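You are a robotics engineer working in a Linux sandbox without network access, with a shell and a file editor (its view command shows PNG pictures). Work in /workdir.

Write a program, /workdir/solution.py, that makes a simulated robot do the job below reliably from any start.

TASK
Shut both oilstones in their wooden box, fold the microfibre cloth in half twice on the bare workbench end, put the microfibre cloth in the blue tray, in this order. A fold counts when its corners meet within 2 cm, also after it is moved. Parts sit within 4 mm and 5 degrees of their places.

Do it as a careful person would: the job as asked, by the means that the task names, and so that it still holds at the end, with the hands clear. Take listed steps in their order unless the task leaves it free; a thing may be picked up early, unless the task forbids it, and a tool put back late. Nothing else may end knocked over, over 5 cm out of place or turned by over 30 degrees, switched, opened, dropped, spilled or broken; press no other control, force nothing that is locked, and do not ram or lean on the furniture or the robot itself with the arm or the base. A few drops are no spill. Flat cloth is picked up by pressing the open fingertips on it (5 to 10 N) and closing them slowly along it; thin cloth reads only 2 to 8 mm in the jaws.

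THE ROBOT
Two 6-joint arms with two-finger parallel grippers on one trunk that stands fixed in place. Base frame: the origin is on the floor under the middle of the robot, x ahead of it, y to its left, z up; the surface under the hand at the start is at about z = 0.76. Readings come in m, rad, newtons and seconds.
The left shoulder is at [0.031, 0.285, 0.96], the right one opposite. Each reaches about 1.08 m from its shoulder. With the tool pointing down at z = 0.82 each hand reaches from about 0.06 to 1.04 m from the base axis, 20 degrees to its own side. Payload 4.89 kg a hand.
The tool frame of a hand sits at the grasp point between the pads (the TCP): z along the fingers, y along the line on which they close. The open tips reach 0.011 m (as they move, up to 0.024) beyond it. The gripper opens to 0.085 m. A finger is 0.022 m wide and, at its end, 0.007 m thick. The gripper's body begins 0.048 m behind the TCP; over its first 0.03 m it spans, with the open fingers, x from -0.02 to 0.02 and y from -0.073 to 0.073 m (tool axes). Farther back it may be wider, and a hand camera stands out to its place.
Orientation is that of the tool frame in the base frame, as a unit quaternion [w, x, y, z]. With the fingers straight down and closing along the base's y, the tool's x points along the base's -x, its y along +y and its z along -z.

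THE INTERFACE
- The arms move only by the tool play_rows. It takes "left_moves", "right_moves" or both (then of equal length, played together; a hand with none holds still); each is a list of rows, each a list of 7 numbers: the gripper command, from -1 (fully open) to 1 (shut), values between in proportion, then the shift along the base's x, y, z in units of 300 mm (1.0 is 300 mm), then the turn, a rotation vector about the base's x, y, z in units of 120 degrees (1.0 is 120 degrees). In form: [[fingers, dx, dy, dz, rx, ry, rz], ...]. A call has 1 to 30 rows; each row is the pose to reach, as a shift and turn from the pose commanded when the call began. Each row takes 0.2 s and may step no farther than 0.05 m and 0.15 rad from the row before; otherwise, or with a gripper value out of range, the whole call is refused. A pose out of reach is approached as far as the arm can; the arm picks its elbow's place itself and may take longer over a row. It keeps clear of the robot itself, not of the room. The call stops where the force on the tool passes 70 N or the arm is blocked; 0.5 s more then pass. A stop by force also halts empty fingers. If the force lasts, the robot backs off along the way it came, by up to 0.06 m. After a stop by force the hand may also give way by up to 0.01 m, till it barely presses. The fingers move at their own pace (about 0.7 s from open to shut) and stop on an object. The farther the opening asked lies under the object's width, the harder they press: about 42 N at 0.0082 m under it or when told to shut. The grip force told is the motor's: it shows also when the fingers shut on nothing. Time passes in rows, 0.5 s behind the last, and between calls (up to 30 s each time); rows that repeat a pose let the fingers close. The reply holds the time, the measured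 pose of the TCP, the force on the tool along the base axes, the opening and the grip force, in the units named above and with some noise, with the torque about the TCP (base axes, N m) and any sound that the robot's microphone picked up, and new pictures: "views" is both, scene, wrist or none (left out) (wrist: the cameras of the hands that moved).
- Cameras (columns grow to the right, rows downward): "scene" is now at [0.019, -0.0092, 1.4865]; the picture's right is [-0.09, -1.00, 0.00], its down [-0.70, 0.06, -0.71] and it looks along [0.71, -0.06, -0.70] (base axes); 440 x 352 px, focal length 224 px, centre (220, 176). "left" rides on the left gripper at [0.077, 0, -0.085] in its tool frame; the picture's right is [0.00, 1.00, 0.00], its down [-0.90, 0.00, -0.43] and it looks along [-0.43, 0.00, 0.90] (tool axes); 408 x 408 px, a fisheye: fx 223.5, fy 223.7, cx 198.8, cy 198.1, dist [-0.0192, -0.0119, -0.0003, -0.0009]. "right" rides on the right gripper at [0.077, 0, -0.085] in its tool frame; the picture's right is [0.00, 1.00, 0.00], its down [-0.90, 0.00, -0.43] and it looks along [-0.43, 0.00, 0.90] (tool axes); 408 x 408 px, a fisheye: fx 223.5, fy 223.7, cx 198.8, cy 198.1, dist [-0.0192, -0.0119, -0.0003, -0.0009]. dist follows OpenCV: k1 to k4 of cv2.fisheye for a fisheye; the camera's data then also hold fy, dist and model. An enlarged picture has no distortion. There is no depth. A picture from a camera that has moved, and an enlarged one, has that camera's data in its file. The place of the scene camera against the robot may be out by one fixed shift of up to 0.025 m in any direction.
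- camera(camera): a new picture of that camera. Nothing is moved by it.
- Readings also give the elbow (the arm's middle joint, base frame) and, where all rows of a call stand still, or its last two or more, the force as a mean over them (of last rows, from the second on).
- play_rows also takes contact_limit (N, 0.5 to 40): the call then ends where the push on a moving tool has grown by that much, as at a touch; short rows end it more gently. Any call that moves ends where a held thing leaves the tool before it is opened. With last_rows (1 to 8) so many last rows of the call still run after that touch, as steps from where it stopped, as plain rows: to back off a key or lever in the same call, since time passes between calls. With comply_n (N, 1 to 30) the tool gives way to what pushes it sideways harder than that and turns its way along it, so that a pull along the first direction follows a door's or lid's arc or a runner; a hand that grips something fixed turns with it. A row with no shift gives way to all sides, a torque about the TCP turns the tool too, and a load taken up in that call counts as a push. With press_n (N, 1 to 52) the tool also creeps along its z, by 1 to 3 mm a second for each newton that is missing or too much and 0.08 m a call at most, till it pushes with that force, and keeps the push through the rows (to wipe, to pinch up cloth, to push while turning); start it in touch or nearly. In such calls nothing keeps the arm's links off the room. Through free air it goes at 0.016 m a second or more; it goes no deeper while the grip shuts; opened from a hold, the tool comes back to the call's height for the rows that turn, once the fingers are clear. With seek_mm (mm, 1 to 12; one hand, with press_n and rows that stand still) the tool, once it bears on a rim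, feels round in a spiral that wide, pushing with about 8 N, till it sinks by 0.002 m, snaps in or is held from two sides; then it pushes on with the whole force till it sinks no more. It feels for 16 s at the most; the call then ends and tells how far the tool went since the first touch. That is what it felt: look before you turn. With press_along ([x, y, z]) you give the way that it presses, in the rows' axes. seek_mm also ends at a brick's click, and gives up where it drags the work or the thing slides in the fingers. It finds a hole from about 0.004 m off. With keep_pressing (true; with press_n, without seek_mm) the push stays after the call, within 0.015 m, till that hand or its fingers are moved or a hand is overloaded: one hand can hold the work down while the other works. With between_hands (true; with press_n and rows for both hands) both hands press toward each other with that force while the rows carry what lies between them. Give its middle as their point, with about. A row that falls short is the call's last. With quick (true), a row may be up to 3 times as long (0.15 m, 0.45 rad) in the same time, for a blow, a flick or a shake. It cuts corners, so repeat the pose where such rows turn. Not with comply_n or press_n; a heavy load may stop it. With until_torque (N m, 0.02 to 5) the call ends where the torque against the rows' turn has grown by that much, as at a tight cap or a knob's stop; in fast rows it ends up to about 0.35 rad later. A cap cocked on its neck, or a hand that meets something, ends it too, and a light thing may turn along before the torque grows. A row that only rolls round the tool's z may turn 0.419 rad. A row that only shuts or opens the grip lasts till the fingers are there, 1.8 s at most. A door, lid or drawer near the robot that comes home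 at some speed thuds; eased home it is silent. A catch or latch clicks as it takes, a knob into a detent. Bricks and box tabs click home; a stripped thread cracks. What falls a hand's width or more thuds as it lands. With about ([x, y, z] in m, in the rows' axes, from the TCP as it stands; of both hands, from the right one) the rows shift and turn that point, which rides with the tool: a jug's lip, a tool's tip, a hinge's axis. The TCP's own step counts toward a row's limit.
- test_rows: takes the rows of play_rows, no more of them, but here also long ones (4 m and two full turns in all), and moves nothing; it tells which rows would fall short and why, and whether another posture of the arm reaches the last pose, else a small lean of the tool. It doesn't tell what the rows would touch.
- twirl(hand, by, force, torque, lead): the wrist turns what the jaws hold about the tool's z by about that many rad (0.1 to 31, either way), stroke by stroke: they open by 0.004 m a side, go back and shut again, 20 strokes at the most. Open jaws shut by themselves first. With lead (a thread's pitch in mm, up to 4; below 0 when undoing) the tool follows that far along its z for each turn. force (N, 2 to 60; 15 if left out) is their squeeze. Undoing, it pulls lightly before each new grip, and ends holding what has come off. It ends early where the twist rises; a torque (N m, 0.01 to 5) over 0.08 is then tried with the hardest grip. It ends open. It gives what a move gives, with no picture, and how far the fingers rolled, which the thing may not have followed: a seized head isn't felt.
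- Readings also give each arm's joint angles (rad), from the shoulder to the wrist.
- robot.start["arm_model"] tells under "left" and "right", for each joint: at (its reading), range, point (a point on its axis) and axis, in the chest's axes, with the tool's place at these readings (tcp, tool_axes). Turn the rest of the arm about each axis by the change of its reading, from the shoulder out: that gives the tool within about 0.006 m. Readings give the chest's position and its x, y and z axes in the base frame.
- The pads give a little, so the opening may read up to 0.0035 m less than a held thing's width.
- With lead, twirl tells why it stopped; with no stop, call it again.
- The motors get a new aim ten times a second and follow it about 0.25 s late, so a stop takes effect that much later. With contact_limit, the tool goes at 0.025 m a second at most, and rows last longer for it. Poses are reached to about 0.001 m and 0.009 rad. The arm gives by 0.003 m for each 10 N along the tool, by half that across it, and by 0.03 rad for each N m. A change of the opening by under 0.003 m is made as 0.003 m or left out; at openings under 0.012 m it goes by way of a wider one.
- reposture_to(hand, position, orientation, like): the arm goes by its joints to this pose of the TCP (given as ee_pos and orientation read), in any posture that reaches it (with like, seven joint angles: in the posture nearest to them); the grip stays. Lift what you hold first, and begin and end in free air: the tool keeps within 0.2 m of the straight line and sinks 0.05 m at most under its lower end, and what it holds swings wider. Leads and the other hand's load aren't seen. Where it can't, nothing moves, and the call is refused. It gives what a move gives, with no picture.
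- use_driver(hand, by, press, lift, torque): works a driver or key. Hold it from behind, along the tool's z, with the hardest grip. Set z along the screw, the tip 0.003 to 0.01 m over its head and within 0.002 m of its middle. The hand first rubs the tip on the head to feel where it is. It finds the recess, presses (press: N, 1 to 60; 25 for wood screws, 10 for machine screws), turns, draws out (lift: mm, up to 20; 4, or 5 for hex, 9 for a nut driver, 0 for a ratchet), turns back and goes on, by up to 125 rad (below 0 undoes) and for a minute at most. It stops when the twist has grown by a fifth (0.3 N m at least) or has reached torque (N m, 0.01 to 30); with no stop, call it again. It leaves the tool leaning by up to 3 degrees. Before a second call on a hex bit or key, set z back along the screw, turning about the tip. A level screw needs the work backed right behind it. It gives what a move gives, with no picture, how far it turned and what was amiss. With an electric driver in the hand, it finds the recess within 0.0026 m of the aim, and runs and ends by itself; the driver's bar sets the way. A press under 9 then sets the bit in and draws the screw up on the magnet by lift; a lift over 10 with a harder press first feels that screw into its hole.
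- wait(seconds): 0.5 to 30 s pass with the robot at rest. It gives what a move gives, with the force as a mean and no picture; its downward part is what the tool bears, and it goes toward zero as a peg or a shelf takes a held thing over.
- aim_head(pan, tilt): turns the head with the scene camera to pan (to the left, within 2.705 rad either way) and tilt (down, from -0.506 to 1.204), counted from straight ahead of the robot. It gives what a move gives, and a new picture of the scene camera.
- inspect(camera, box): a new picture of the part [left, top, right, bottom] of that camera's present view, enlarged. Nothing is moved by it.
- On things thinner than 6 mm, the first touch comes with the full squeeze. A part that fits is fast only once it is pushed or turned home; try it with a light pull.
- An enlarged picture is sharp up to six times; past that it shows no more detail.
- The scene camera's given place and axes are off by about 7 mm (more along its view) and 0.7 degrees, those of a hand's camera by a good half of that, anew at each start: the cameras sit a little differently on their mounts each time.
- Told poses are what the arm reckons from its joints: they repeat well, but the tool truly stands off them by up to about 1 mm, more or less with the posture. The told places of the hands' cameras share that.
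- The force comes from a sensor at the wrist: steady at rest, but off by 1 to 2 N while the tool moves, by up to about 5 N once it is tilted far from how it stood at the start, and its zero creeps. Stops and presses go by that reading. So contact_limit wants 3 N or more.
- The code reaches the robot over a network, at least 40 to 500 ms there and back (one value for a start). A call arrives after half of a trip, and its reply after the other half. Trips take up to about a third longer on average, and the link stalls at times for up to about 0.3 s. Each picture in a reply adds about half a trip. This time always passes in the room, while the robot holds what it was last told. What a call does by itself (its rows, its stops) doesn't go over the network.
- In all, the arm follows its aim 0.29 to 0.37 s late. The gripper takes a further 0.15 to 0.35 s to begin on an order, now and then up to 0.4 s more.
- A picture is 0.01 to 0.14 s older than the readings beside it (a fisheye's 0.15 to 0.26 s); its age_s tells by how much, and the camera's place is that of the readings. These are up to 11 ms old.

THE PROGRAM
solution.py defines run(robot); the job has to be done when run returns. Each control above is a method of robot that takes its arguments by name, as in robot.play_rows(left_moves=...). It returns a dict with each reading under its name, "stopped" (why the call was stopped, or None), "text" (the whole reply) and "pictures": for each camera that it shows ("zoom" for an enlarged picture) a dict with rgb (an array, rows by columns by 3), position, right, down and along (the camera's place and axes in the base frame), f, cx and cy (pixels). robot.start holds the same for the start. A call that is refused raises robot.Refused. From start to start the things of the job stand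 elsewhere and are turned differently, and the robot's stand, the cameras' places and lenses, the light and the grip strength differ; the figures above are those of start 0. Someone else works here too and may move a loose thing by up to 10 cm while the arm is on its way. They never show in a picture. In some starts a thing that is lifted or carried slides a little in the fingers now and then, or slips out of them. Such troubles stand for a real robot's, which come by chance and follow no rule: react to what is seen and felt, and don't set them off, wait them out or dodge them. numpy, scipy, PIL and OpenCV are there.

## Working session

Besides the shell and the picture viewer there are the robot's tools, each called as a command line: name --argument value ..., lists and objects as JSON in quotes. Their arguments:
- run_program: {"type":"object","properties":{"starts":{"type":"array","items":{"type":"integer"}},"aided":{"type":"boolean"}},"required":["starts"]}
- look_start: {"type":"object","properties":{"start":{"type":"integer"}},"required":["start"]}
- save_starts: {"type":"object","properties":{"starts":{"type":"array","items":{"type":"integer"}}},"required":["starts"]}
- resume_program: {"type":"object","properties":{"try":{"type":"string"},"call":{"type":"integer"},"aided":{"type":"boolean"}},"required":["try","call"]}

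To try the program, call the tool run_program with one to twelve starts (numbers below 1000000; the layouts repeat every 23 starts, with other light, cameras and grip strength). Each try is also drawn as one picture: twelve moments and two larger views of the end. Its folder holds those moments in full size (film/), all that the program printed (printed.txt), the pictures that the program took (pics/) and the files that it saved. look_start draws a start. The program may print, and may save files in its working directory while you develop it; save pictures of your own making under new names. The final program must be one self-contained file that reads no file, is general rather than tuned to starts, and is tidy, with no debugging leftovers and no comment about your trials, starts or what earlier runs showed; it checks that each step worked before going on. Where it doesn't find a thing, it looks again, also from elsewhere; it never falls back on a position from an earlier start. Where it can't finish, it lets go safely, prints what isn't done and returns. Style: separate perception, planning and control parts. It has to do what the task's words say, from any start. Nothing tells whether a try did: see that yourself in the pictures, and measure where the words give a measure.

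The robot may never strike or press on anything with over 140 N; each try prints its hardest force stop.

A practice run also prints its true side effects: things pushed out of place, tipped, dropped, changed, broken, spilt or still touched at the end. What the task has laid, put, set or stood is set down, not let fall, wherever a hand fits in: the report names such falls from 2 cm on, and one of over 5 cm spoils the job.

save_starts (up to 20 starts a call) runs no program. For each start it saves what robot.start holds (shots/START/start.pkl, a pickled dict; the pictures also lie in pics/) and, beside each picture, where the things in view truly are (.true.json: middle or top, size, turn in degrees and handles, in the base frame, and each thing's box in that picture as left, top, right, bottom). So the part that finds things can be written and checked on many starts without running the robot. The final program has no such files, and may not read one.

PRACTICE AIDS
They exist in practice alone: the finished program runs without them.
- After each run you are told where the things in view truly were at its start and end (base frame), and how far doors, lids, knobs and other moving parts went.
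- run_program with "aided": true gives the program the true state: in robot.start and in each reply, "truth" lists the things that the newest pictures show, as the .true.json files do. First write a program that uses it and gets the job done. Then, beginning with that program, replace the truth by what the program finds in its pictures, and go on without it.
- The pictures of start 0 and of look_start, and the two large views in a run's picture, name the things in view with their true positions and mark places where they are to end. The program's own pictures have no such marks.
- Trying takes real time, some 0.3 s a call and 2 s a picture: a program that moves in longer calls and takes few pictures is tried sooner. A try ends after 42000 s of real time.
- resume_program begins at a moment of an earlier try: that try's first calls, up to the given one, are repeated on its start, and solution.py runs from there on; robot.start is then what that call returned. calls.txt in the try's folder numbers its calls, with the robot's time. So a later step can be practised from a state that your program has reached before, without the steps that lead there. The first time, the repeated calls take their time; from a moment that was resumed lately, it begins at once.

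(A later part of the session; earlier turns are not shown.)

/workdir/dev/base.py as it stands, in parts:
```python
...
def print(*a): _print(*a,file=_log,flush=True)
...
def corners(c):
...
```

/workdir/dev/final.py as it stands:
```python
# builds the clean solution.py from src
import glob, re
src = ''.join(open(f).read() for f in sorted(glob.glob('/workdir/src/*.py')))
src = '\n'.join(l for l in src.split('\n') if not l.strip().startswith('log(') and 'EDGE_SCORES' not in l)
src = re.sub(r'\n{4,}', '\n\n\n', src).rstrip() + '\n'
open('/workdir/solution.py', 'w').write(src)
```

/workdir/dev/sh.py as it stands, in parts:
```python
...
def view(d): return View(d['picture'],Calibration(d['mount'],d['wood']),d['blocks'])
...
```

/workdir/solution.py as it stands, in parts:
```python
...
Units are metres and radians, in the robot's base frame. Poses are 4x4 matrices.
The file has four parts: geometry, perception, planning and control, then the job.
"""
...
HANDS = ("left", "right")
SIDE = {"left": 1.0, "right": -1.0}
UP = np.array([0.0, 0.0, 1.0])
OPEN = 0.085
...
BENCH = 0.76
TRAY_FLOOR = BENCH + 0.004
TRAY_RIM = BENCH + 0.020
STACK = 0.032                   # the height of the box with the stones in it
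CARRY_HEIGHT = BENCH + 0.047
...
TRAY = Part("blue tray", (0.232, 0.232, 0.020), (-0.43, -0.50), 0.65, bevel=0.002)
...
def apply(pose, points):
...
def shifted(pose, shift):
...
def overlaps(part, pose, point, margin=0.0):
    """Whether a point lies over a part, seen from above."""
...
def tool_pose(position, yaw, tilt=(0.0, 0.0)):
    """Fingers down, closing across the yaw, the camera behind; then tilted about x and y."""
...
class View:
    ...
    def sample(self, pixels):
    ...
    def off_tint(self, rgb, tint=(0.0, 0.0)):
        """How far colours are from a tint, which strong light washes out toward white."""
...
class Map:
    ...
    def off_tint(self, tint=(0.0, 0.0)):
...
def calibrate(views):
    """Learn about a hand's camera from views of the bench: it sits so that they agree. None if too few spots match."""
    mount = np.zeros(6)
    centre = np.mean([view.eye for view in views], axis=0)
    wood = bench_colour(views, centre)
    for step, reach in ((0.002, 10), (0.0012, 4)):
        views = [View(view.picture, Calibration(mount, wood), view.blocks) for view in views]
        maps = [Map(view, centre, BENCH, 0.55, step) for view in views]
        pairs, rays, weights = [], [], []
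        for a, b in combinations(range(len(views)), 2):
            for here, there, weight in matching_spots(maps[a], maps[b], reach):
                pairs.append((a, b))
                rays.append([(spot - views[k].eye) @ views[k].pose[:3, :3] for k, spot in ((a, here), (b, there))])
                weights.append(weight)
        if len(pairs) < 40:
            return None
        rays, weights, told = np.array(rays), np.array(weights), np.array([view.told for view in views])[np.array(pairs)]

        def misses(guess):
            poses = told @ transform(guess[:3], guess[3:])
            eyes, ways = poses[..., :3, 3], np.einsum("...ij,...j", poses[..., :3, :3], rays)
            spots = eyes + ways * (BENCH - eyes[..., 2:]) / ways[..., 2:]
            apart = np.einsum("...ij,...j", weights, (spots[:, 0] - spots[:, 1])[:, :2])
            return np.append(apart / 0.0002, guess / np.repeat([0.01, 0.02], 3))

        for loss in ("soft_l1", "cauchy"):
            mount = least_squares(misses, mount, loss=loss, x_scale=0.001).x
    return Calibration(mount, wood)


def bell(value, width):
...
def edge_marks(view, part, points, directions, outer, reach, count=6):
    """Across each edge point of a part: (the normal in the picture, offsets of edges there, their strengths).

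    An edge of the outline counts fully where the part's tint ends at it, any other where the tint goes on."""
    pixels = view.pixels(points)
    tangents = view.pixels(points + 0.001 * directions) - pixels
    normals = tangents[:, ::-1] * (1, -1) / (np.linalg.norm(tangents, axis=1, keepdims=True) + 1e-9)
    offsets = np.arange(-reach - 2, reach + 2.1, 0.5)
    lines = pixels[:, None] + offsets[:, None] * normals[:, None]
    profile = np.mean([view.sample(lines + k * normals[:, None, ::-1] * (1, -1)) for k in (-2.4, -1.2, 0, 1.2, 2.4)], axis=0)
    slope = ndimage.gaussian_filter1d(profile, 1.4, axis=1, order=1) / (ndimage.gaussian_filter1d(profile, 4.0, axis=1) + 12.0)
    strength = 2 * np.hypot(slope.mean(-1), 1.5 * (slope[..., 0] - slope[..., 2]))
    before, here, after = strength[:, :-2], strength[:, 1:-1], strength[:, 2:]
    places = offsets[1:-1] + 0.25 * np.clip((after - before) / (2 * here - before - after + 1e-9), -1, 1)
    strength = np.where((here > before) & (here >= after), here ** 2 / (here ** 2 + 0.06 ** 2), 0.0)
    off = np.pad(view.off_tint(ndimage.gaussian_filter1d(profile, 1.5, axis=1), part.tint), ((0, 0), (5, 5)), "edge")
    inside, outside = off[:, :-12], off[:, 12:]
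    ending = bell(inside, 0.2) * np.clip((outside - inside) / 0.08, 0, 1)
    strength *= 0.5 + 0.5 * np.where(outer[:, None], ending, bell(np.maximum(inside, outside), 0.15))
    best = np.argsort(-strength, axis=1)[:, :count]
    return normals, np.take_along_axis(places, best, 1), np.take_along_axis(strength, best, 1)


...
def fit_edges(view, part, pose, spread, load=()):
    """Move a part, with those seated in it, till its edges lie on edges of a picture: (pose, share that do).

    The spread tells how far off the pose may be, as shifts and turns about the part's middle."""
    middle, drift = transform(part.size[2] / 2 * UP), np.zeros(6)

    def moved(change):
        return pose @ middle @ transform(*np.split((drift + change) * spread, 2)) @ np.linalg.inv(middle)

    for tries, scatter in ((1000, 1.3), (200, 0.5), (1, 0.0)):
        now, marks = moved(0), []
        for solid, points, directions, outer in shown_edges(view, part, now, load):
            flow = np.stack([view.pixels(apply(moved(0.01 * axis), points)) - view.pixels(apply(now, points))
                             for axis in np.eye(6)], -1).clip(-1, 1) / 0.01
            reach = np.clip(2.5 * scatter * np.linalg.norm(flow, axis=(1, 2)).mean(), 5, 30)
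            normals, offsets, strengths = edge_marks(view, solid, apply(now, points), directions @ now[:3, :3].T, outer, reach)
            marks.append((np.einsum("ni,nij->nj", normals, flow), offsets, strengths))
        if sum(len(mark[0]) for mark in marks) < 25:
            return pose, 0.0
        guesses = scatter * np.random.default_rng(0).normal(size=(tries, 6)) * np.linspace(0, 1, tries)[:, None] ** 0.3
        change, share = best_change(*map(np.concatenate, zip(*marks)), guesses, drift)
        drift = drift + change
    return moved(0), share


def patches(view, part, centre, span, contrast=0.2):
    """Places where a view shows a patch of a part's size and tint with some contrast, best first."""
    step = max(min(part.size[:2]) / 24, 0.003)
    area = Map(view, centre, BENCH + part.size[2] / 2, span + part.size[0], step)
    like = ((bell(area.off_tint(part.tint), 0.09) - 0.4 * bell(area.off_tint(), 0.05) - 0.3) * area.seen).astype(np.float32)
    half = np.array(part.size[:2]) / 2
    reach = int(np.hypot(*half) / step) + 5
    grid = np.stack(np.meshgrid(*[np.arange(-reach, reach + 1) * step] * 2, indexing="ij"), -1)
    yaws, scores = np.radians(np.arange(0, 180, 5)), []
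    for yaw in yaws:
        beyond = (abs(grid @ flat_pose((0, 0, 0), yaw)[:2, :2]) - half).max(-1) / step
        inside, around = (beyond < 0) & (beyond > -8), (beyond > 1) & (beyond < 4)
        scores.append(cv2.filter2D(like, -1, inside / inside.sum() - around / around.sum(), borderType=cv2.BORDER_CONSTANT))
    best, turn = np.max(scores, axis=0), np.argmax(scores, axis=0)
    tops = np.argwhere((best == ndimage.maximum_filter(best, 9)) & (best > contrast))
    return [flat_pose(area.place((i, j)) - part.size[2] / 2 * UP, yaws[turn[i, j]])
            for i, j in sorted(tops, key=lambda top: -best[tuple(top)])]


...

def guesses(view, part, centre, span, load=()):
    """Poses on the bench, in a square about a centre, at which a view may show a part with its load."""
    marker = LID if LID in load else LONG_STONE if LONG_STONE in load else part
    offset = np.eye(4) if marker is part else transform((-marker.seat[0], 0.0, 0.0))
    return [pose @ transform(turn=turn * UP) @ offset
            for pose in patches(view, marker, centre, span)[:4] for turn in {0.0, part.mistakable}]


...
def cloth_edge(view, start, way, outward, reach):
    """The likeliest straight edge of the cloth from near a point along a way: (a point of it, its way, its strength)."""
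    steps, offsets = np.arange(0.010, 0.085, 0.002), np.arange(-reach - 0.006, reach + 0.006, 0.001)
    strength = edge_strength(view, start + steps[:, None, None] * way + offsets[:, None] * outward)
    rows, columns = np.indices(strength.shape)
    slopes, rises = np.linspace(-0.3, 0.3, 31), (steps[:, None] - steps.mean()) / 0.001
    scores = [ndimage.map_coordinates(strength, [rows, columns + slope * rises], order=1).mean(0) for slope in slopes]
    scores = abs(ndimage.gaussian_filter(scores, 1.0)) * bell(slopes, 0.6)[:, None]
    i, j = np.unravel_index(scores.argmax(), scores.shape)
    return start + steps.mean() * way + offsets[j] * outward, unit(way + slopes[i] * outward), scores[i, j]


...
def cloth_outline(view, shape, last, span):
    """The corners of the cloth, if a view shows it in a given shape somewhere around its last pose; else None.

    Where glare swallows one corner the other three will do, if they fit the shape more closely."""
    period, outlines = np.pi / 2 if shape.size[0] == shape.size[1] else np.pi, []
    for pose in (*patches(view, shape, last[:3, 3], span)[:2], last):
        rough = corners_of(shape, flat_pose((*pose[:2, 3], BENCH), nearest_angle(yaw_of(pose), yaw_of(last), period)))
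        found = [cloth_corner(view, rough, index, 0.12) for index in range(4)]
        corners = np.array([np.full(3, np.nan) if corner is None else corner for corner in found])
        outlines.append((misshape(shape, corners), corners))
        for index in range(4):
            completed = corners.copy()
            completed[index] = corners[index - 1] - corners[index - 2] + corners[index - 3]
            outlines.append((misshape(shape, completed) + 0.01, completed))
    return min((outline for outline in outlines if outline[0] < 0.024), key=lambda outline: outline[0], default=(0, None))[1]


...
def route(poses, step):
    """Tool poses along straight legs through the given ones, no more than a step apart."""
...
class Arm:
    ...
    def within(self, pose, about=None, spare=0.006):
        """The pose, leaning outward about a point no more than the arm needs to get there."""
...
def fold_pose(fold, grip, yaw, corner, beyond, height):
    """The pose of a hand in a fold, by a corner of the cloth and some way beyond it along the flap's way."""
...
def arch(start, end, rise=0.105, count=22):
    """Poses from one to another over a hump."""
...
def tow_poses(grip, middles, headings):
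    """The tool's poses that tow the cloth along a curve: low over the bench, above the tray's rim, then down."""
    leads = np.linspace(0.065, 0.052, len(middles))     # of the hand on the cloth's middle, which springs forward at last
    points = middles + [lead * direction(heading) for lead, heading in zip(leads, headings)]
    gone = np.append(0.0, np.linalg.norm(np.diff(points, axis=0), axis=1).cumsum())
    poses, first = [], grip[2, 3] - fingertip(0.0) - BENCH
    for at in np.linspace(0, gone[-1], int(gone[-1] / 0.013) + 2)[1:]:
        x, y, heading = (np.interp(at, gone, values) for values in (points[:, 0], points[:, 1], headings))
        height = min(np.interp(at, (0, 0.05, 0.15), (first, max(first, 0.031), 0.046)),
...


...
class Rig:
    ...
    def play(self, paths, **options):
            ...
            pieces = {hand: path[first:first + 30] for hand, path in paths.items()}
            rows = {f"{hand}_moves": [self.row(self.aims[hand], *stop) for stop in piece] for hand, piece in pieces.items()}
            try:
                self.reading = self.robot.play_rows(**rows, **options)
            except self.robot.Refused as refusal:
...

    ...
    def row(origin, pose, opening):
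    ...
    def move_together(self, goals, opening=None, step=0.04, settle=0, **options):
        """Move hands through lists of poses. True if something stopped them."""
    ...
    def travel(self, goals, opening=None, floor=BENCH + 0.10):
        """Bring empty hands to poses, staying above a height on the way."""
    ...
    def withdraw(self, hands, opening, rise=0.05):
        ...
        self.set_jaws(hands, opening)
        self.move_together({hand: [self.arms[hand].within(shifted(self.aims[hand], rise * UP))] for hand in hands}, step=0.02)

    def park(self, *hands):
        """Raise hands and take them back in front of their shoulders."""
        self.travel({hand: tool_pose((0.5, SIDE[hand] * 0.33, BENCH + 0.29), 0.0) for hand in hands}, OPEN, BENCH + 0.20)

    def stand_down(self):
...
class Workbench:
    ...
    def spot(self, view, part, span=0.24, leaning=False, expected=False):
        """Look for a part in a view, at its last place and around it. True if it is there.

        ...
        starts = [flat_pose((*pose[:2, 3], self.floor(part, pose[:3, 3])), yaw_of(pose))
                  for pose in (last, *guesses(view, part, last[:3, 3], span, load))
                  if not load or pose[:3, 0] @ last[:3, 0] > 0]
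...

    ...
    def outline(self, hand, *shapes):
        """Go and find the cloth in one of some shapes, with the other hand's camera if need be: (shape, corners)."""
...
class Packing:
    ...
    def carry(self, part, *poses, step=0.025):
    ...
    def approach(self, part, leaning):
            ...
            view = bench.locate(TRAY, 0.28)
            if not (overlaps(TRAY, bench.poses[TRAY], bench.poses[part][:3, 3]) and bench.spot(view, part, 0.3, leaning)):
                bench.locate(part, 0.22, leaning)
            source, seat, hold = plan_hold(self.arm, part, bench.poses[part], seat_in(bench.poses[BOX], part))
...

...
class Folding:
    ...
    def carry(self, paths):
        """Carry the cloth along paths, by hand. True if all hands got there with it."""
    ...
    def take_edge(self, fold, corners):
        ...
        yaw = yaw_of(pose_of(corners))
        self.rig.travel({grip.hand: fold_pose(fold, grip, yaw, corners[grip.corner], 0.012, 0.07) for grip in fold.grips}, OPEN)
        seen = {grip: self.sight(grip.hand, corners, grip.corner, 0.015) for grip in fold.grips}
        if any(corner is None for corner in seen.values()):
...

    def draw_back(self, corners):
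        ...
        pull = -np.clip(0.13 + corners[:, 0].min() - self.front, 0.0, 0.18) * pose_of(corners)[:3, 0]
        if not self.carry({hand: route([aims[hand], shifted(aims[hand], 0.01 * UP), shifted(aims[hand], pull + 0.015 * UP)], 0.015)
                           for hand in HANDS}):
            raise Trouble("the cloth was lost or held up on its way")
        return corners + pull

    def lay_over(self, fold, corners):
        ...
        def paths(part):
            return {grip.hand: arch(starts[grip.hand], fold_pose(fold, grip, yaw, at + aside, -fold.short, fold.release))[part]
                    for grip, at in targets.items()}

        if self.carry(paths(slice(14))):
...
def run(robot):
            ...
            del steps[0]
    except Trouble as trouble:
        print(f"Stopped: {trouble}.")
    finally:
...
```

```bash
cd /workdir && cp -r src src_backup_033 && python - <<'EOF'
import glob
files={f:open(f).read() for f in glob.glob('src/*.py')}
def sub(a,b):
    hit=[f for f in files if a in files[f]]
    assert len(hit)==1 and files[hit[0]].count(a)==1,(a,hit)
    files[hit[0]]=files[hit[0]].replace(a,b)
sub("TRAY_RIM = BENCH + 0.020\n","")
sub("def guesses(view, part, centre, span, load=()):","def likely_poses(view, part, centre, span, load=()):")
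sub("*guesses(view, part, last[:3, 3], span, load))","*likely_poses(view, part, last[:3, 3], span, load))")
sub("""        rays, weights, told = np.array(rays), np.array(weights), np.array([view.told for view in views])[np.array(pairs)]
""","""        rays, weights = np.array(rays), np.array(weights)
        told = np.array([view.told for view in views])[np.array(pairs)]
""")
sub("""    profile = np.mean([view.sample(lines + k * normals[:, None, ::-1] * (1, -1)) for k in (-2.4, -1.2, 0, 1.2, 2.4)], axis=0)
    slope = ndimage.gaussian_filter1d(profile, 1.4, axis=1, order=1) / (ndimage.gaussian_filter1d(profile, 4.0, axis=1) + 12.0)
""","""    along = normals[:, None, ::-1] * (1, -1)
    profile = np.mean([view.sample(lines + k * along) for k in (-2.4, -1.2, 0, 1.2, 2.4)], axis=0)
    level = ndimage.gaussian_filter1d(profile, 4.0, axis=1) + 12.0
    slope = ndimage.gaussian_filter1d(profile, 1.4, axis=1, order=1) / level
""")
sub("""            normals, offsets, strengths = edge_marks(view, solid, apply(now, points), directions @ now[:3, :3].T, outer, reach)
""","""            normals, offsets, strengths = edge_marks(view, solid, apply(now, points), directions @ now[:3, :3].T,
                                                     outer, reach)
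""")
sub("""    like = ((bell(area.off_tint(part.tint), 0.09) - 0.4 * bell(area.off_tint(), 0.05) - 0.3) * area.seen).astype(np.float32)
""","""    like = bell(area.off_tint(part.tint), 0.09) - 0.4 * bell(area.off_tint(), 0.05) - 0.3
    like = (like * area.seen).astype(np.float32)
""")
sub("""        scores.append(cv2.filter2D(like, -1, inside / inside.sum() - around / around.sum(), borderType=cv2.BORDER_CONSTANT))
""","""        kernel = inside / inside.sum() - around / around.sum()
        scores.append(cv2.filter2D(like, -1, kernel, borderType=cv2.BORDER_CONSTANT))
""")
sub("from near a point along a way: (a point of it, its way, its strength).","from near a point along a way: (a point, its way, its strength).")
sub("""    return min((outline for outline in outlines if outline[0] < 0.024), key=lambda outline: outline[0], default=(0, None))[1]
""","""    fitting = [outline for outline in outlines if outline[0] < 0.024]
    return min(fitting, key=lambda outline: outline[0])[1] if fitting else None
""")
sub("""len(middles))     # of the hand on the cloth's middle, which springs forward at last""","""len(middles))     # of the hand on the cloth's middle, which catches up at last""")
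sub("""            rows = {f"{hand}_moves": [self.row(self.aims[hand], *stop) for stop in piece] for hand, piece in pieces.items()}
""","""            rows = {f"{hand}_moves": [self.row(self.aims[hand], *stop) for stop in piece]
                    for hand, piece in pieces.items()}
""")
sub("""        self.move_together({hand: [self.arms[hand].within(shifted(self.aims[hand], rise * UP))] for hand in hands}, step=0.02)
""","""        goals = {hand: [self.arms[hand].within(shifted(self.aims[hand], rise * UP))] for hand in hands}
        self.move_together(goals, step=0.02)
""")
sub("""        self.travel({hand: tool_pose((0.5, SIDE[hand] * 0.33, BENCH + 0.29), 0.0) for hand in hands}, OPEN, BENCH + 0.20)
""","""        goals = {hand: tool_pose((0.5, SIDE[hand] * 0.33, BENCH + 0.29), 0.0) for hand in hands}
        self.travel(goals, OPEN, BENCH + 0.20)
""")
sub("""            if not (overlaps(TRAY, bench.poses[TRAY], bench.poses[part][:3, 3]) and bench.spot(view, part, 0.3, leaning)):
""","""            in_tray = overlaps(TRAY, bench.poses[TRAY], bench.poses[part][:3, 3])
            if not (in_tray and bench.spot(view, part, 0.3, leaning)):
""")
sub("""        self.rig.travel({grip.hand: fold_pose(fold, grip, yaw, corners[grip.corner], 0.012, 0.07) for grip in fold.grips}, OPEN)
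""","""        above = {grip.hand: fold_pose(fold, grip, yaw, corners[grip.corner], 0.012, 0.07) for grip in fold.grips}
        self.rig.travel(above, OPEN)
""")
sub("""        if not self.carry({hand: route([aims[hand], shifted(aims[hand], 0.01 * UP), shifted(aims[hand], pull + 0.015 * UP)], 0.015)
                           for hand in HANDS}):
""","""        shifts = (0.0 * UP, 0.01 * UP, pull + 0.015 * UP)
        if not self.carry({hand: route([shifted(aims[hand], shift) for shift in shifts], 0.015) for hand in HANDS}):
""")
sub("""            return {grip.hand: arch(starts[grip.hand], fold_pose(fold, grip, yaw, at + aside, -fold.short, fold.release))[part]
                    for grip, at in targets.items()}
""","""            ends = {grip.hand: fold_pose(fold, grip, yaw, at + aside, -fold.short, fold.release)
                    for grip, at in targets.items()}
            return {hand: arch(starts[hand], end)[part] for hand, end in ends.items()}
""")
sub("    except Trouble as trouble:\n        print(","    except (Trouble, robot.Refused) as trouble:\n        print(")
sub("The file has four parts: geometry, perception, planning and control, then the job.","The file goes through geometry, perception, planning and control, then the job.")
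for f,t in files.items(): open(f,'w').write(t)
EOF
python dev/final.py && python -c "import solution" && python dev/lint.py; sed -n '/^class Folding/,$p' solution.py | sed -n '1,32p;128,175p'
```

```text
unused ['_', '__init__', 'run']
[]
class Folding:
    """Both hands fold the cloth, and the right one tows it into the tray."""

    def __init__(self, rig, bench):
        self.rig, self.bench = rig, bench
        self.front = None       # how near to the robot the bench is known to reach

    def fold_twice(self):
        """Fold the cloth in half, looking before and after each fold, till it lies folded twice."""
        rig, bench = self.rig, self.bench
        rig.park("right")
        bench.calibrate("left")
        shape, corners = bench.outline("left", CLOTH)
        self.front = min(corners[:, 0].min(), corners_of(TRAY, bench.poses[TRAY])[:, 0].min())
        for _ in range(8):
            fold, shapes = FOLDS[shape], [shape]
            if self.take_edge(fold, corners):
                shapes.append(fold.result)
                corners = corners - GATHERED * direction(yaw_of(pose_of(corners)) + fold.way)
                try:
                    self.lay_over(fold, self.draw_back(corners) if shape is CLOTH else corners)
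                except Trouble:
                    rig.stand_down()
            rig.park("right")
            shape, corners = bench.outline("left", *shapes)
            if shape is QUARTERED:
                rig.park("left")
                return
        raise Trouble("the cloth does not stay in the fingers")

    def put_away(self):
        """Tow the folded cloth, looking before and after, till it lies in the tray."""
        yaw = nearest_angle(heading + np.pi / 2, arm.outward(point), np.pi)
        grip = arm.within(scoop_pose(point, yaw, heading), spare=0.002)
        landmark = min(edge, key=lambda end: corners[end] @ direction(yaw))
        middles, headings = plan_tow(cloth[:3, 3], heading, tray, bench.poses[BOX], self.front)
        rig.travel({"right": arm.within(shifted(grip, 0.07 * UP))}, OPEN)
        if self.pinch({"right": grip}, corners, {"right": landmark}, 0.056):
            self.carry({"right": tow_poses(rig.aims["right"], middles, headings)})
            rig.withdraw(["right"], 0.05, 0.08)
            yaw = yaw_of(cloth) + tool_coordinates(rig.aims["right"])[3] - yaw
            bench.poses[CLOTH] = flat_pose(rig.aims["right"][:3, 3] - 0.052 * direction(headings[-1]), yaw)


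def run(robot):
    """Do the job step by step; where a step cannot be done, let go and tell what is left."""
    rig = Rig(robot)
    bench = Workbench(rig)
    packing, folding = Packing(rig, bench), Folding(rig, bench)
    steps = [("find the things", bench.survey),
             ("put the long oilstone in the box", partial(packing.pack, LONG_STONE)),
             ("put the short oilstone in the box", partial(packing.pack, SHORT_STONE)),
             ("shut the box", partial(packing.pack, LID)),
             ("fold the cloth twice", folding.fold_twice),
             ("put the cloth in the tray", folding.put_away)]
    try:
        while steps:
            steps[0][1]()
            del steps[0]
    except (Trouble, robot.Refused) as trouble:
        print(f"Stopped: {trouble}.")
    finally:
        print(f"Not done: {'; '.join(name for name, _ in steps)}." if steps else "All done.")
        with suppress(Trouble):
            rig.stand_down()
```

```bash
cd /workdir && cp solution.py dev/final_v1.py && md5sum solution.py
```

```text
0c15fd87460e1cce90c4947ecc6092b9  solution.py
```

run_program --starts '[1012,1013,1014,1015,1016,1017,1018,1019,1020,1021,1022,1023]'

```text
start 1012: the program ran to its end; ended at 290 s after 130 calls; force stops 0; side effects: none; picture: runs/035_start1012/film.png
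truly, at the start (base frame, m): wooden box middle [0.885, -0.12, 0.769], turned 80.0 degrees; long oilstone middle [0.643, -0.265, 0.776], turned -89.0 degrees; short oilstone middle [0.644, -0.368, 0.776], turned -89.0 degrees; wooden lid middle [0.743, -0.312, 0.775], turned -93.0 degrees; microfibre cloth middle [0.773, 0.162, 0.763], its own corners [[0.605, 0.329, 0.763], [0.608, 0.005, 0.764], [0.931, 0.002, 0.763], [0.927, 0.325, 0.765]], 100% lying open; bare workbench end top [0.71, -0.04, 0.76], turned -90.0 degrees; hone tray top [0.693, -0.316, 0.764], turned -91.0 degrees; blue tray middle [0.693, -0.316, 0.77], turned -91.0 degrees; charger clip jaw middle [0.81, 0.419, 0.772], turned to -0.0 degrees (shut 0.0, open 22.0); charger clip middle [0.811, 0.417, 0.766], turned -80.0 degrees
truly, at the end (base frame, m): wooden box middle [0.886, -0.12, 0.769], turned 80.0 degrees; wooden lid middle [0.886, -0.12, 0.789], turned -100.0 degrees; microfibre cloth middle [0.686, -0.319, 0.777], its own corners [[0.765, -0.242, 0.775], [0.764, -0.234, 0.782], [0.766, -0.242, 0.788], [0.763, -0.245, 0.768]], 27% lying open; bare workbench end top [0.71, -0.04, 0.76], turned -90.0 degrees; hone tray top [0.693, -0.316, 0.764], turned -91.0 degrees; blue tray middle [0.693, -0.316, 0.77], turned -91.0 degrees; charger clip jaw middle [0.81, 0.419, 0.772], turned to -0.0 degrees (shut 0.0, open 22.0); charger clip middle [0.811, 0.417, 0.766], turned -80.0 degrees; charger lead middle [0.782, 0.533, 0.786]
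truly, parts that move: charger clip jaw turns from 0 (shut) to 22 (open) degrees: -0 at the start, -0 to -0 on the way, -0 at the end
All done.

start 1013: the program ran to its end; ended at 273 s after 147 calls; force stops 0; side effects: none; picture: runs/035_start1013/film.png
truly, at the start (base frame, m): wooden box middle [0.862, -0.157, 0.769], turned -32.0 degrees; long oilstone middle [0.715, -0.328, 0.776], turned -176.0 degrees; short oilstone middle [0.612, -0.335, 0.776], turned -176.0 degrees; wooden lid middle [0.674, -0.43, 0.775], turned -180.0 degrees; microfibre cloth middle [0.752, 0.061, 0.763], its own corners [[0.606, 0.246, 0.763], [0.571, -0.076, 0.764], [0.887, -0.117, 0.766], [0.926, 0.204, 0.765]], 100% lying open; bare workbench end top [0.71, -0.14, 0.76], turned -90.0 degrees; hone tray top [0.667, -0.38, 0.764], turned -178.0 degrees; blue tray middle [0.667, -0.38, 0.77], turned -178.0 degrees; charger clip jaw middle [0.81, 0.32, 0.772], turned to -0.0 degrees (shut 0.0, open 22.0); charger clip middle [0.811, 0.317, 0.766], turned -80.0 degrees
truly, at the end (base frame, m): wooden box middle [0.863, -0.157, 0.769], turned -32.0 degrees; wooden lid middle [0.864, -0.157, 0.789], turned 149.0 degrees; microfibre cloth middle [0.662, -0.384, 0.777], its own corners [[0.74, -0.305, 0.774], [0.736, -0.298, 0.779], [0.74, -0.305, 0.786], [0.739, -0.308, 0.768]], 27% lying open; bare workbench end top [0.71, -0.14, 0.76], turned -90.0 degrees; hone tray top [0.667, -0.38, 0.764], turned -178.0 degrees; blue tray middle [0.667, -0.38, 0.77], turned -178.0 degrees; charger lead middle [0.782, 0.433, 0.786]; charger clip jaw middle [0.81, 0.32, 0.772], turned to -0.0 degrees (shut 0.0, open 22.0); old water pump middle [0.715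, 0.611, 0.84], turned -90.0 degrees; charger clip middle [0.811, 0.317, 0.766], turned -80.0 degrees
truly, parts that move: charger clip jaw turns from 0 (shut) to 22 (open) degrees: -0 at the start, -0 to -0 on the way, -0 at the end
All done.

start 1014: the program ran to its end; ended at 293 s after 130 calls; force stops 0; side effects: none; picture: runs/035_start1014/film.png
truly, at the start (base frame, m): wooden box middle [0.877, -0.126, 0.769], turned 65.0 degrees; long oilstone middle [0.594, -0.26, 0.776], turned -82.0 degrees; short oilstone middle [0.608, -0.362, 0.776], turned -82.0 degrees; wooden lid middle [0.699, -0.293, 0.775], turned -86.0 degrees; microfibre cloth middle [0.736, 0.16, 0.763], its own corners [[0.557, 0.315, 0.763], [0.582, -0.007, 0.764], [0.904, 0.011, 0.763], [0.88, 0.333, 0.765]], 100% lying open; bare workbench end top [0.71, -0.04, 0.76], turned -90.0 degrees; hone tray top [0.65, -0.304, 0.764], turned -84.0 degrees; blue tray middle [0.65, -0.304, 0.77], turned -84.0 degrees; charger clip jaw middle [0.81, 0.42, 0.772], turned to -0.0 degrees (shut 0.0, open 22.0)
truly, at the end (base frame, m): wooden box middle [0.878, -0.127, 0.769], turned 65.0 degrees; wooden lid middle [0.878, -0.128, 0.789], turned -116.0 degrees; microfibre cloth middle [0.645, -0.305, 0.777], its own corners [[0.716, -0.215, 0.775], [0.713, -0.217, 0.78], [0.717, -0.226, 0.788], [0.714, -0.22, 0.768]], 26% lying open; bare workbench end top [0.71, -0.04, 0.76], turned -90.0 degrees; hone tray top [0.65, -0.304, 0.764], turned -84.0 degrees; blue tray middle [0.65, -0.304, 0.77], turned -84.0 degrees; charger clip jaw middle [0.81, 0.42, 0.772], turned to -0.0 degrees (shut 0.0, open 22.0); charger clip middle [0.811, 0.417, 0.766], turned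 -80.0 degrees; charger lead middle [0.782, 0.533, 0.786]
truly, parts that move: charger clip jaw turns from 0 (shut) to 22 (open) degrees: -0 at the start, -0 to -0 on the way, -0 at the end
All done.

start 1015: the program ran to its end; ended at 308 s after 130 calls; force stops 0; side effects: none; picture: runs/035_start1015/film.png
truly, at the start (base frame, m): wooden box middle [0.828, -0.281, 0.769], turned -92.0 degrees; long oilstone middle [0.664, -0.276, 0.776], turned 171.0 degrees; short oilstone middle [0.563, -0.259, 0.776], turned 171.0 degrees; wooden lid middle [0.601, -0.366, 0.775], turned 167.0 degrees; microfibre cloth middle [0.664, 0.077, 0.763], its own corners [[0.493, 0.241, 0.763], [0.502, -0.082, 0.764], [0.825, -0.08, 0.763], [0.816, 0.243, 0.765]], 100% lying open; bare workbench end top [0.66, -0.09, 0.76], turned -90.0 degrees; hone tray top [0.606, -0.316, 0.764], turned 169.0 degrees; blue tray middle [0.606, -0.316, 0.77], turned 169.0 degrees
truly, at the end (base frame, m): wooden box middle [0.829, -0.281, 0.769], turned -92.0 degrees; wooden lid middle [0.829, -0.28, 0.789], turned -92.0 degrees; microfibre cloth middle [0.6, -0.313, 0.777], its own corners [[0.694, -0.254, 0.774], [0.695, -0.246, 0.781], [0.693, -0.251, 0.787], [0.691, -0.262, 0.768]], 27% lying open; bare workbench end top [0.66, -0.09, 0.76], turned -90.0 degrees; hone tray top [0.606, -0.316, 0.764], turned 169.0 degrees; blue tray middle [0.606, -0.316, 0.77], turned 169.0 degrees; charger clip jaw middle [0.76, 0.369, 0.772], turned to -0.0 degrees (shut 0.0, open 22.0); charger lead middle [0.732, 0.483, 0.786]; charger clip middle [0.761, 0.367, 0.766], turned -80.0 degrees; old water pump middle [0.665, 0.661, 0.84], turned -90.0 degrees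; old battery charger middle [0.848, 0.474, 0.827], turned -80.0 degrees
truly, parts that move: charger clip jaw turns from 0 (shut) to 22 (open) degrees: -0 at the start, -0 to -0 on the way, -0 at the end
All done.

start 1016: the program ran to its end; ended at 261 s after 133 calls; force stops 0; side effects: none; picture: runs/035_start1016/film.png
truly, at the start (base frame, m): wooden box middle [0.941, -0.167, 0.769], turned -3.0 degrees; long oilstone middle [0.821, -0.322, 0.776], turned -173.0 degrees; short oilstone middle [0.718, -0.333, 0.776], turned -173.0 degrees; wooden lid middle [0.785, -0.426, 0.775], turned -177.0 degrees; microfibre cloth middle [0.787, 0.144, 0.763], its own corners [[0.62, 0.312, 0.763], [0.621, -0.011, 0.764], [0.944, -0.017, 0.763], [0.943, 0.306, 0.765]], 100% lying open; bare workbench end top [0.81, -0.09, 0.76], turned -90.0 degrees; hone tray top [0.775, -0.377, 0.764], turned -175.0 degrees; blue tray middle [0.775, -0.377, 0.77], turned -175.0 degrees
truly, at the end (base frame, m): wooden box middle [0.941, -0.167, 0.769], turned -3.0 degrees; wooden lid middle [0.942, -0.166, 0.789], turned 177.0 degrees; microfibre cloth middle [0.77, -0.38, 0.777], its own corners [[0.835, -0.286, 0.774], [0.833, -0.287, 0.78], [0.836, -0.295, 0.786], [0.834, -0.292, 0.768]], 27% lying open; bare workbench end top [0.81, -0.09, 0.76], turned -90.0 degrees; hone tray top [0.775, -0.377, 0.764], turned -175.0 degrees; blue tray middle [0.775, -0.377, 0.77], turned -175.0 degrees
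truly, parts that move: charger clip jaw turns from 0 (shut) to 22 (open) degrees: -0 at the start, -0 to -0 on the way, -0 at the end
All done.

start 1017: the program ran to its end; ended at 291 s after 134 calls; force stops 0; side effects: none; picture: runs/035_start1017/film.png
truly, at the start (base frame, m): wooden box middle [0.873, -0.029, 0.769], turned -7.0 degrees; long oilstone middle [0.6, -0.264, 0.776], turned -91.0 degrees; short oilstone middle [0.597, -0.367, 0.776], turned -91.0 degrees; wooden lid middle [0.698, -0.314, 0.775], turned -95.0 degrees; microfibre cloth middle [0.727, 0.191, 0.763], its own corners [[0.556, 0.355, 0.763], [0.565, 0.031, 0.764], [0.888, 0.034, 0.763], [0.879, 0.357, 0.765]], 100% lying open; bare workbench end top [0.71, -0.04, 0.76], turned -90.0 degrees; hone tray top [0.648, -0.317, 0.764], turned -93.0 degrees; blue tray middle [0.648, -0.317, 0.77], turned -93.0 degrees; charger clip jaw middle [0.81, 0.419, 0.772], turned to -0.0 degrees (shut 0.0, open 22.0); charger clip middle [0.811, 0.417, 0.766], turned -80.0 degrees
truly, at the end (base frame, m): wooden box middle [0.873, -0.029, 0.769], turned -7.0 degrees; wooden lid middle [0.873, -0.028, 0.789], turned 173.0 degrees; microfibre cloth middle [0.64, -0.319, 0.777], its own corners [[0.722, -0.241, 0.774], [0.718, -0.237, 0.778], [0.717, -0.242, 0.788], [0.719, -0.247, 0.768]], 26% lying open; bare workbench end top [0.71, -0.04, 0.76], turned -90.0 degrees; hone tray top [0.648, -0.317, 0.764], turned -93.0 degrees; blue tray middle [0.648, -0.317, 0.77], turned -93.0 degrees; charger clip jaw middle [0.81, 0.419, 0.772], turned to -0.0 degrees (shut 0.0, open 22.0); charger clip middle [0.811, 0.417, 0.766], turned -80.0 degrees; charger lead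 middle [0.782, 0.533, 0.786]
truly, parts that move: charger clip jaw turns from 0 (shut) to 22 (open) degrees: -0 at the start, -0 to -0 on the way, -0 at the end
All done.

start 1018: the program ran to its end; ended at 267 s after 130 calls; force stops 0; side effects: none; picture: runs/035_start1018/film.png
truly, at the start (base frame, m): wooden box middle [0.911, -0.178, 0.769], turned -90.0 degrees; long oilstone middle [0.592, -0.269, 0.776], turned -85.0 degrees; short oilstone middle [0.6, -0.372, 0.776], turned -85.0 degrees; wooden lid middle [0.695, -0.308, 0.775], turned -89.0 degrees; microfibre cloth middle [0.683, 0.15, 0.763], its own corners [[0.513, 0.315, 0.763], [0.52, -0.009, 0.764], [0.843, -0.008, 0.763], [0.836, 0.315, 0.765]], 100% lying open; bare workbench end top [0.71, -0.04, 0.76], turned -90.0 degrees; hone tray top [0.645, -0.316, 0.764], turned -87.0 degrees; blue tray middle [0.645, -0.316, 0.77], turned -87.0 degrees
truly, at the end (base frame, m): wooden box middle [0.911, -0.179, 0.769], turned -90.0 degrees; wooden lid middle [0.912, -0.178, 0.789], turned -90.0 degrees; microfibre cloth middle [0.64, -0.319, 0.777], its own corners [[0.716, -0.237, 0.774], [0.717, -0.235, 0.78], [0.72, -0.243, 0.788], [0.713, -0.242, 0.768]], 27% lying open; bare workbench end top [0.71, -0.04, 0.76], turned -90.0 degrees; hone tray top [0.645, -0.316, 0.764], turned -87.0 degrees; blue tray middle [0.645, -0.316, 0.77], turned -87.0 degrees; charger clip jaw middle [0.81, 0.419, 0.772], turned to -0.0 degrees (shut 0.0, open 22.0); charger clip middle [0.811, 0.417, 0.766], turned -80.0 degrees; charger lead middle [0.782, 0.533, 0.786]
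truly, parts that move: charger clip jaw turns from 0 (shut) to 22 (open) degrees: -0 at the start, -0 to -0 on the way, -0 at the end
All done.

start 1019: the program ran to its end; ended at 298 s after 130 calls; force stops 0; side effects: none; picture: runs/035_start1019/film.png
truly, at the start (base frame, m): wooden box middle [0.938, -0.178, 0.769], turned -102.0 degrees; long oilstone middle [0.658, -0.265, 0.776], turned -88.0 degrees; short oilstone middle [0.66, -0.368, 0.776], turned -88.0 degrees; wooden lid middle [0.758, -0.31, 0.775], turned -92.0 degrees; microfibre cloth middle [0.837, 0.182, 0.763], its own corners [[0.659, 0.338, 0.763], [0.682, 0.016, 0.764], [1.005, 0.032, 0.763], [0.982, 0.354, 0.765]], 100% lying open; bare workbench end top [0.76, -0.04, 0.76], turned -90.0 degrees; hone tray top [0.708, -0.315, 0.764], turned -90.0 degrees; blue tray middle [0.708, -0.315, 0.77], turned -90.0 degrees; charger clip jaw middle [0.86, 0.419, 0.772], turned to -0.0 degrees (shut 0.0, open 22.0)
truly, at the end (base frame, m): wooden box middle [0.939, -0.178, 0.769], turned -102.0 degrees; wooden lid middle [0.94, -0.178, 0.789], turned -102.0 degrees; microfibre cloth middle [0.702, -0.321, 0.777], its own corners [[0.783, -0.243, 0.774], [0.782, -0.241, 0.78], [0.786, -0.25, 0.788], [0.78, -0.247, 0.768]], 27% lying open; bare workbench end top [0.76, -0.04, 0.76], turned -90.0 degrees; hone tray top [0.708, -0.315, 0.764], turned -90.0 degrees; blue tray middle [0.708, -0.315, 0.77], turned -90.0 degrees
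truly, parts that move: charger clip jaw turns from 0 (shut) to 22 (open) degrees: -0 at the start, -0 to -0 on the way, -0 at the end
All done.

start 1020: the program ran to its end; ended at 282 s after 132 calls; force stops 0; side effects: none; picture: runs/035_start1020/film.png
truly, at the start (base frame, m): wooden box middle [0.819, -0.128, 0.769], turned -23.0 degrees; long oilstone middle [0.506, -0.384, 0.776], turned 7.0 degrees; short oilstone middle [0.608, -0.372, 0.776], turned 7.0 degrees; wooden lid middle [0.541, -0.28, 0.775], turned 3.0 degrees; microfibre cloth middle [0.601, 0.135, 0.763], its own corners [[0.441, 0.31, 0.763], [0.429, -0.014, 0.764], [0.751, -0.032, 0.763], [0.763, 0.29, 0.765]], 100% lying open; bare workbench end top [0.61, -0.04, 0.76], turned -90.0 degrees; hone tray top [0.551, -0.329, 0.764], turned 5.0 degrees; blue tray middle [0.551, -0.329, 0.77], turned 5.0 degrees
truly, at the end (base frame, m): wooden box middle [0.819, -0.128, 0.769], turned -23.0 degrees; wooden lid middle [0.82, -0.127, 0.789], turned -23.0 degrees; microfibre cloth middle [0.546, -0.331, 0.777], its own corners [[0.622, -0.249, 0.775], [0.622, -0.248, 0.781], [0.624, -0.256, 0.789], [0.617, -0.246, 0.768]], 26% lying open; bare workbench end top [0.61, -0.04, 0.76], turned -90.0 degrees; hone tray top [0.551, -0.329, 0.764], turned 5.0 degrees; blue tray middle [0.551, -0.329, 0.77], turned 5.0 degrees; charger clip jaw middle [0.71, 0.419, 0.772], turned to -0.0 degrees (shut 0.0, open 22.0); charger clip middle [0.711, 0.417, 0.766], turned -80.0 degrees; charger lead middle [0.682, 0.533, 0.786]; old battery charger middle [0.798, 0.524, 0.827], turned -80.0 degrees
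truly, parts that move: charger clip jaw turns from 0 (shut) to 22 (open) degrees: -0 at the start, -0 to -0 on the way, -0 at the end
All done.

start 1021: the program ran to its end; ended at 351 s after 176 calls; force stops 0; side effects: none; picture: runs/035_start1021/film.png
truly, at the start (base frame, m): wooden box middle [0.888, -0.106, 0.769], turned 10.0 degrees; long oilstone middle [0.651, -0.276, 0.776], turned -88.0 degrees; short oilstone middle [0.654, -0.379, 0.776], turned -88.0 degrees; wooden lid middle [0.751, -0.32, 0.775], turned -92.0 degrees; microfibre cloth middle [0.825, 0.169, 0.763], its own corners [[0.667, 0.345, 0.763], [0.651, 0.022, 0.764], [0.974, 0.0, 0.763], [0.989, 0.323, 0.765]], 100% lying open; bare workbench end top [0.76, -0.04, 0.76], turned -90.0 degrees; hone tray top [0.701, -0.326, 0.764], turned -90.0 degrees; blue tray middle [0.701, -0.326, 0.77], turned -90.0 degrees; charger clip jaw middle [0.86, 0.419, 0.772], turned to -0.0 degrees (shut 0.0, open 22.0); charger clip middle [0.861, 0.417, 0.766], turned -80.0 degrees; charger lead middle [0.832, 0.533, 0.786]
truly, at the end (base frame, m): wooden box middle [0.89, -0.106, 0.769], turned 10.0 degrees; wooden lid middle [0.891, -0.106, 0.789], turned -169.0 degrees; microfibre cloth middle [0.695, -0.329, 0.777], its own corners [[0.763, -0.242, 0.776], [0.759, -0.234, 0.781], [0.762, -0.241, 0.788], [0.762, -0.246, 0.768]], 27% lying open; bare workbench end top [0.76, -0.04, 0.76], turned -90.0 degrees; hone tray top [0.701, -0.326, 0.764], turned -90.0 degrees; blue tray middle [0.701, -0.326, 0.77], turned -90.0 degrees
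truly, parts that move: charger clip jaw turns from 0 (shut) to 22 (open) degrees: -0 at the start, -0 to -0 on the way, -0 at the end
All done.

start 1022: the program ran to its end; ended at 275 s after 130 calls; force stops 0; side effects: none; picture: runs/035_start1022/film.png
truly, at the start (base frame, m): wooden box middle [0.846, -0.085, 0.769], turned 56.0 degrees; long oilstone middle [0.63, -0.271, 0.776], turned -87.0 degrees; short oilstone middle [0.633, -0.374, 0.776], turned -87.0 degrees; wooden lid middle [0.731, -0.314, 0.775], turned -91.0 degrees; microfibre cloth middle [0.732, 0.2, 0.763], its own corners [[0.556, 0.359, 0.763], [0.575, 0.036, 0.764], [0.897, 0.048, 0.763], [0.879, 0.37, 0.765]], 100% lying open; bare workbench end top [0.71, -0.04, 0.76], turned -90.0 degrees; hone tray top [0.681, -0.32, 0.764], turned -89.0 degrees; blue tray middle [0.681, -0.32, 0.77], turned -89.0 degrees; charger clip jaw middle [0.81, 0.419, 0.772], turned to -0.0 degrees (shut 0.0, open 22.0); charger clip middle [0.811, 0.417, 0.766], turned -80.0 degrees; charger lead middle [0.782, 0.533, 0.786]
truly, at the end (base frame, m): wooden box middle [0.846, -0.085, 0.769], turned 56.0 degrees; wooden lid middle [0.846, -0.086, 0.789], turned -125.0 degrees; microfibre cloth middle [0.675, -0.323, 0.777], its own corners [[0.754, -0.24, 0.775], [0.751, -0.24, 0.781], [0.754, -0.25, 0.787], [0.752, -0.245, 0.768]], 27% lying open; bare workbench end top [0.71, -0.04, 0.76], turned -90.0 degrees; hone tray top [0.681, -0.32, 0.764], turned -89.0 degrees; blue tray middle [0.681, -0.32, 0.77], turned -89.0 degrees; charger clip jaw middle [0.81, 0.419, 0.772], turned to -0.0 degrees (shut 0.0, open 22.0); charger clip middle [0.811, 0.417, 0.766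], turned -80.0 degrees; charger lead middle [0.782, 0.533, 0.786]
truly, parts that move: charger clip jaw turns from 0 (shut) to 22 (open) degrees: -0 at the start, -0 to -0 on the way, -0 at the end
All done.

start 1023: the program ran to its end; ended at 294 s after 130 calls; force stops 0; side effects: none; picture: runs/035_start1023/film.png
truly, at the start (base frame, m): wooden box middle [0.913, -0.071, 0.769], turned -75.0 degrees; long oilstone middle [0.664, -0.268, 0.776], turned -87.0 degrees; short oilstone middle [0.667, -0.371, 0.776], turned -87.0 degrees; wooden lid middle [0.765, -0.312, 0.775], turned -91.0 degrees; microfibre cloth middle [0.817, 0.199, 0.763], its own corners [[0.643, 0.36, 0.763], [0.658, 0.037, 0.764], [0.981, 0.045, 0.763], [0.966, 0.367, 0.765]], 100% lying open; bare workbench end top [0.76, -0.04, 0.76], turned -90.0 degrees; hone tray top [0.715, -0.317, 0.764], turned -89.0 degrees; blue tray middle [0.715, -0.317, 0.77], turned -89.0 degrees
truly, at the end (base frame, m): wooden box middle [0.913, -0.072, 0.769], turned -75.0 degrees; wooden lid middle [0.912, -0.073, 0.789], turned -75.0 degrees; microfibre cloth middle [0.711, -0.321, 0.777], its own corners [[0.792, -0.242, 0.775], [0.792, -0.243, 0.78], [0.792, -0.251, 0.788], [0.788, -0.245, 0.768]], 26% lying open; bare workbench end top [0.76, -0.04, 0.76], turned -90.0 degrees; hone tray top [0.715, -0.317, 0.764], turned -89.0 degrees; blue tray middle [0.715, -0.317, 0.77], turned -89.0 degrees
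truly, parts that move: charger clip jaw turns from 0 (shut) to 22 (open) degrees: -0 at the start, -0 to -0 on the way, -0 at the end
All done.
```

```bash
cd /workdir && ls runs/035_start1021 runs/035_start1021/film; ls runs/035_start1021/pics | tr '\n' ' '; echo; cat runs/035_start1021/printed.txt; ls runs/035_start1013/pics | tr '\n' ' '; echo;  ls runs/035_start1012/pics | tr '\n' ' '
```

```text
runs/035_start1021:
calls.txt
film
film.png
pics
printed.txt
solution.py

runs/035_start1021/film:
00_0s.png
01_16s.png
02_43s.png
03_62s.png
04_82s.png
05_108s.png
06_130s.png
07_163s.png
08_197s.png
09_245s.png
10_304s.png
11_351s.png
000_left.json 000_left.png 000_right.json 000_right.png 000_scene.json 000_scene.png 001_scene.json 001_scene.png 004_right.json 004_right.png 007_right.json 007_right.png 009_right.json 009_right.png 012_right.json 012_right.png 015_right.json 015_right.png 017_right.json 017_right.png 020_right.json 020_right.png 022_right.json 022_right.png 030_right.json 030_right.png 032_right.json 032_right.png 040_right.json 040_right.png 049_right.json 049_right.png 052_right.json 052_right.png 054_right.json 054_right.png 065_right.json 065_right.png 067_right.json 067_right.png 075_right.json 075_right.png 091_right.json 091_right.png 106_right.json 106_right.png 117_right.json 117_right.png 119_right.json 119_right.png 122_right.json 122_right.png 129_right.json 129_right.png 137_right.json 137_right.png 140_left.json 140_left.png 143_left.json 143_left.png 145_left.json 145_left.png 147_left.json 147_left.png 150_left.json 150_left.png 152_left.json 152_left.png 153_right.json 153_right.png 157_left.json 157_left.png 158_right.json 158_right.png 163_left.json 163_left.png 164_right.json 164_right.png 171_left.json 171_left.png 173_left.json 173_left.png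 177_left.json 177_left.png 181_left.json 181_left.png 187_left.json 187_left.png 191_right.json 191_right.png 193_right.json 193_right.png 195_right.json 195_right.png 200_right.json 200_right.png 208_right.json 208_right.png 210_right.json 210_right.png 
All done.
000_left.json 000_left.png 000_right.json 000_right.png 000_scene.json 000_scene.png 001_scene.json 001_scene.png 004_right.json 004_right.png 007_right.json 007_right.png 010_right.json 010_right.png 012_right.json 012_right.png 015_right.json 015_right.png 017_right.json 017_right.png 020_right.json 020_right.png 022_right.json 022_right.png 030_right.json 030_right.png 039_right.json 039_right.png 041_right.json 041_right.png 044_right.json 044_right.png 051_right.json 051_right.png 067_right.json 067_right.png 081_right.json 081_right.png 084_right.json 084_right.png 086_right.json 086_right.png 094_right.json 094_right.png 102_right.json 102_right.png 106_left.json 106_left.png 108_left.json 108_left.png 111_left.json 111_left.png 113_left.json 113_left.png 116_left.json 116_left.png 118_left.json 118_left.png 119_right.json 119_right.png 124_left.json 124_left.png 125_right.json 125_right.png 130_left.json 130_left.png 131_right.json 131_right.png 139_left.json 139_left.png 141_left.json 141_left.png 144_left.json 144_left.png 148_left.json 148_left.png 155_left.json 155_left.png 158_right.json 158_right.png 161_right.json 161_right.png 163_right.json 163_right.png 167_right.json 167_right.png 176_right.json 176_right.png 178_right.json 178_right.png 
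000_left.json 000_left.png 000_right.json 000_right.png 000_scene.json 000_scene.png 001_scene.json 001_scene.png 005_right.json 005_right.png 007_right.json 007_right.png 010_right.json 010_right.png 012_right.json 012_right.png 015_right.json 015_right.png 017_right.json 017_right.png 020_right.json 020_right.png 022_right.json 022_right.png 030_right.json 030_right.png 039_right.json 039_right.png 042_right.json 042_right.png 044_right.json 044_right.png 053_right.json 053_right.png 062_right.json 062_right.png 064_right.json 064_right.png 067_right.json 067_right.png 075_right.json 075_right.png 084_right.json 084_right.png 088_left.json 088_left.png 090_left.json 090_left.png 093_left.json 093_left.png 095_left.json 095_left.png 098_left.json 098_left.png 100_left.json 100_left.png 101_right.json 101_right.png 106_left.json 106_left.png 107_right.json 107_right.png 112_left.json 112_left.png 113_right.json 113_right.png 121_left.json 121_left.png 123_left.json 123_left.png 126_left.json 126_left.png 130_left.json 130_left.png 137_left.json 137_left.png 141_right.json 141_right.png 143_right.json 143_right.png 145_right.json 145_right.png 150_right.json 150_right.png 158_right.json 158_right.png 160_right.json 160_right.png 
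```

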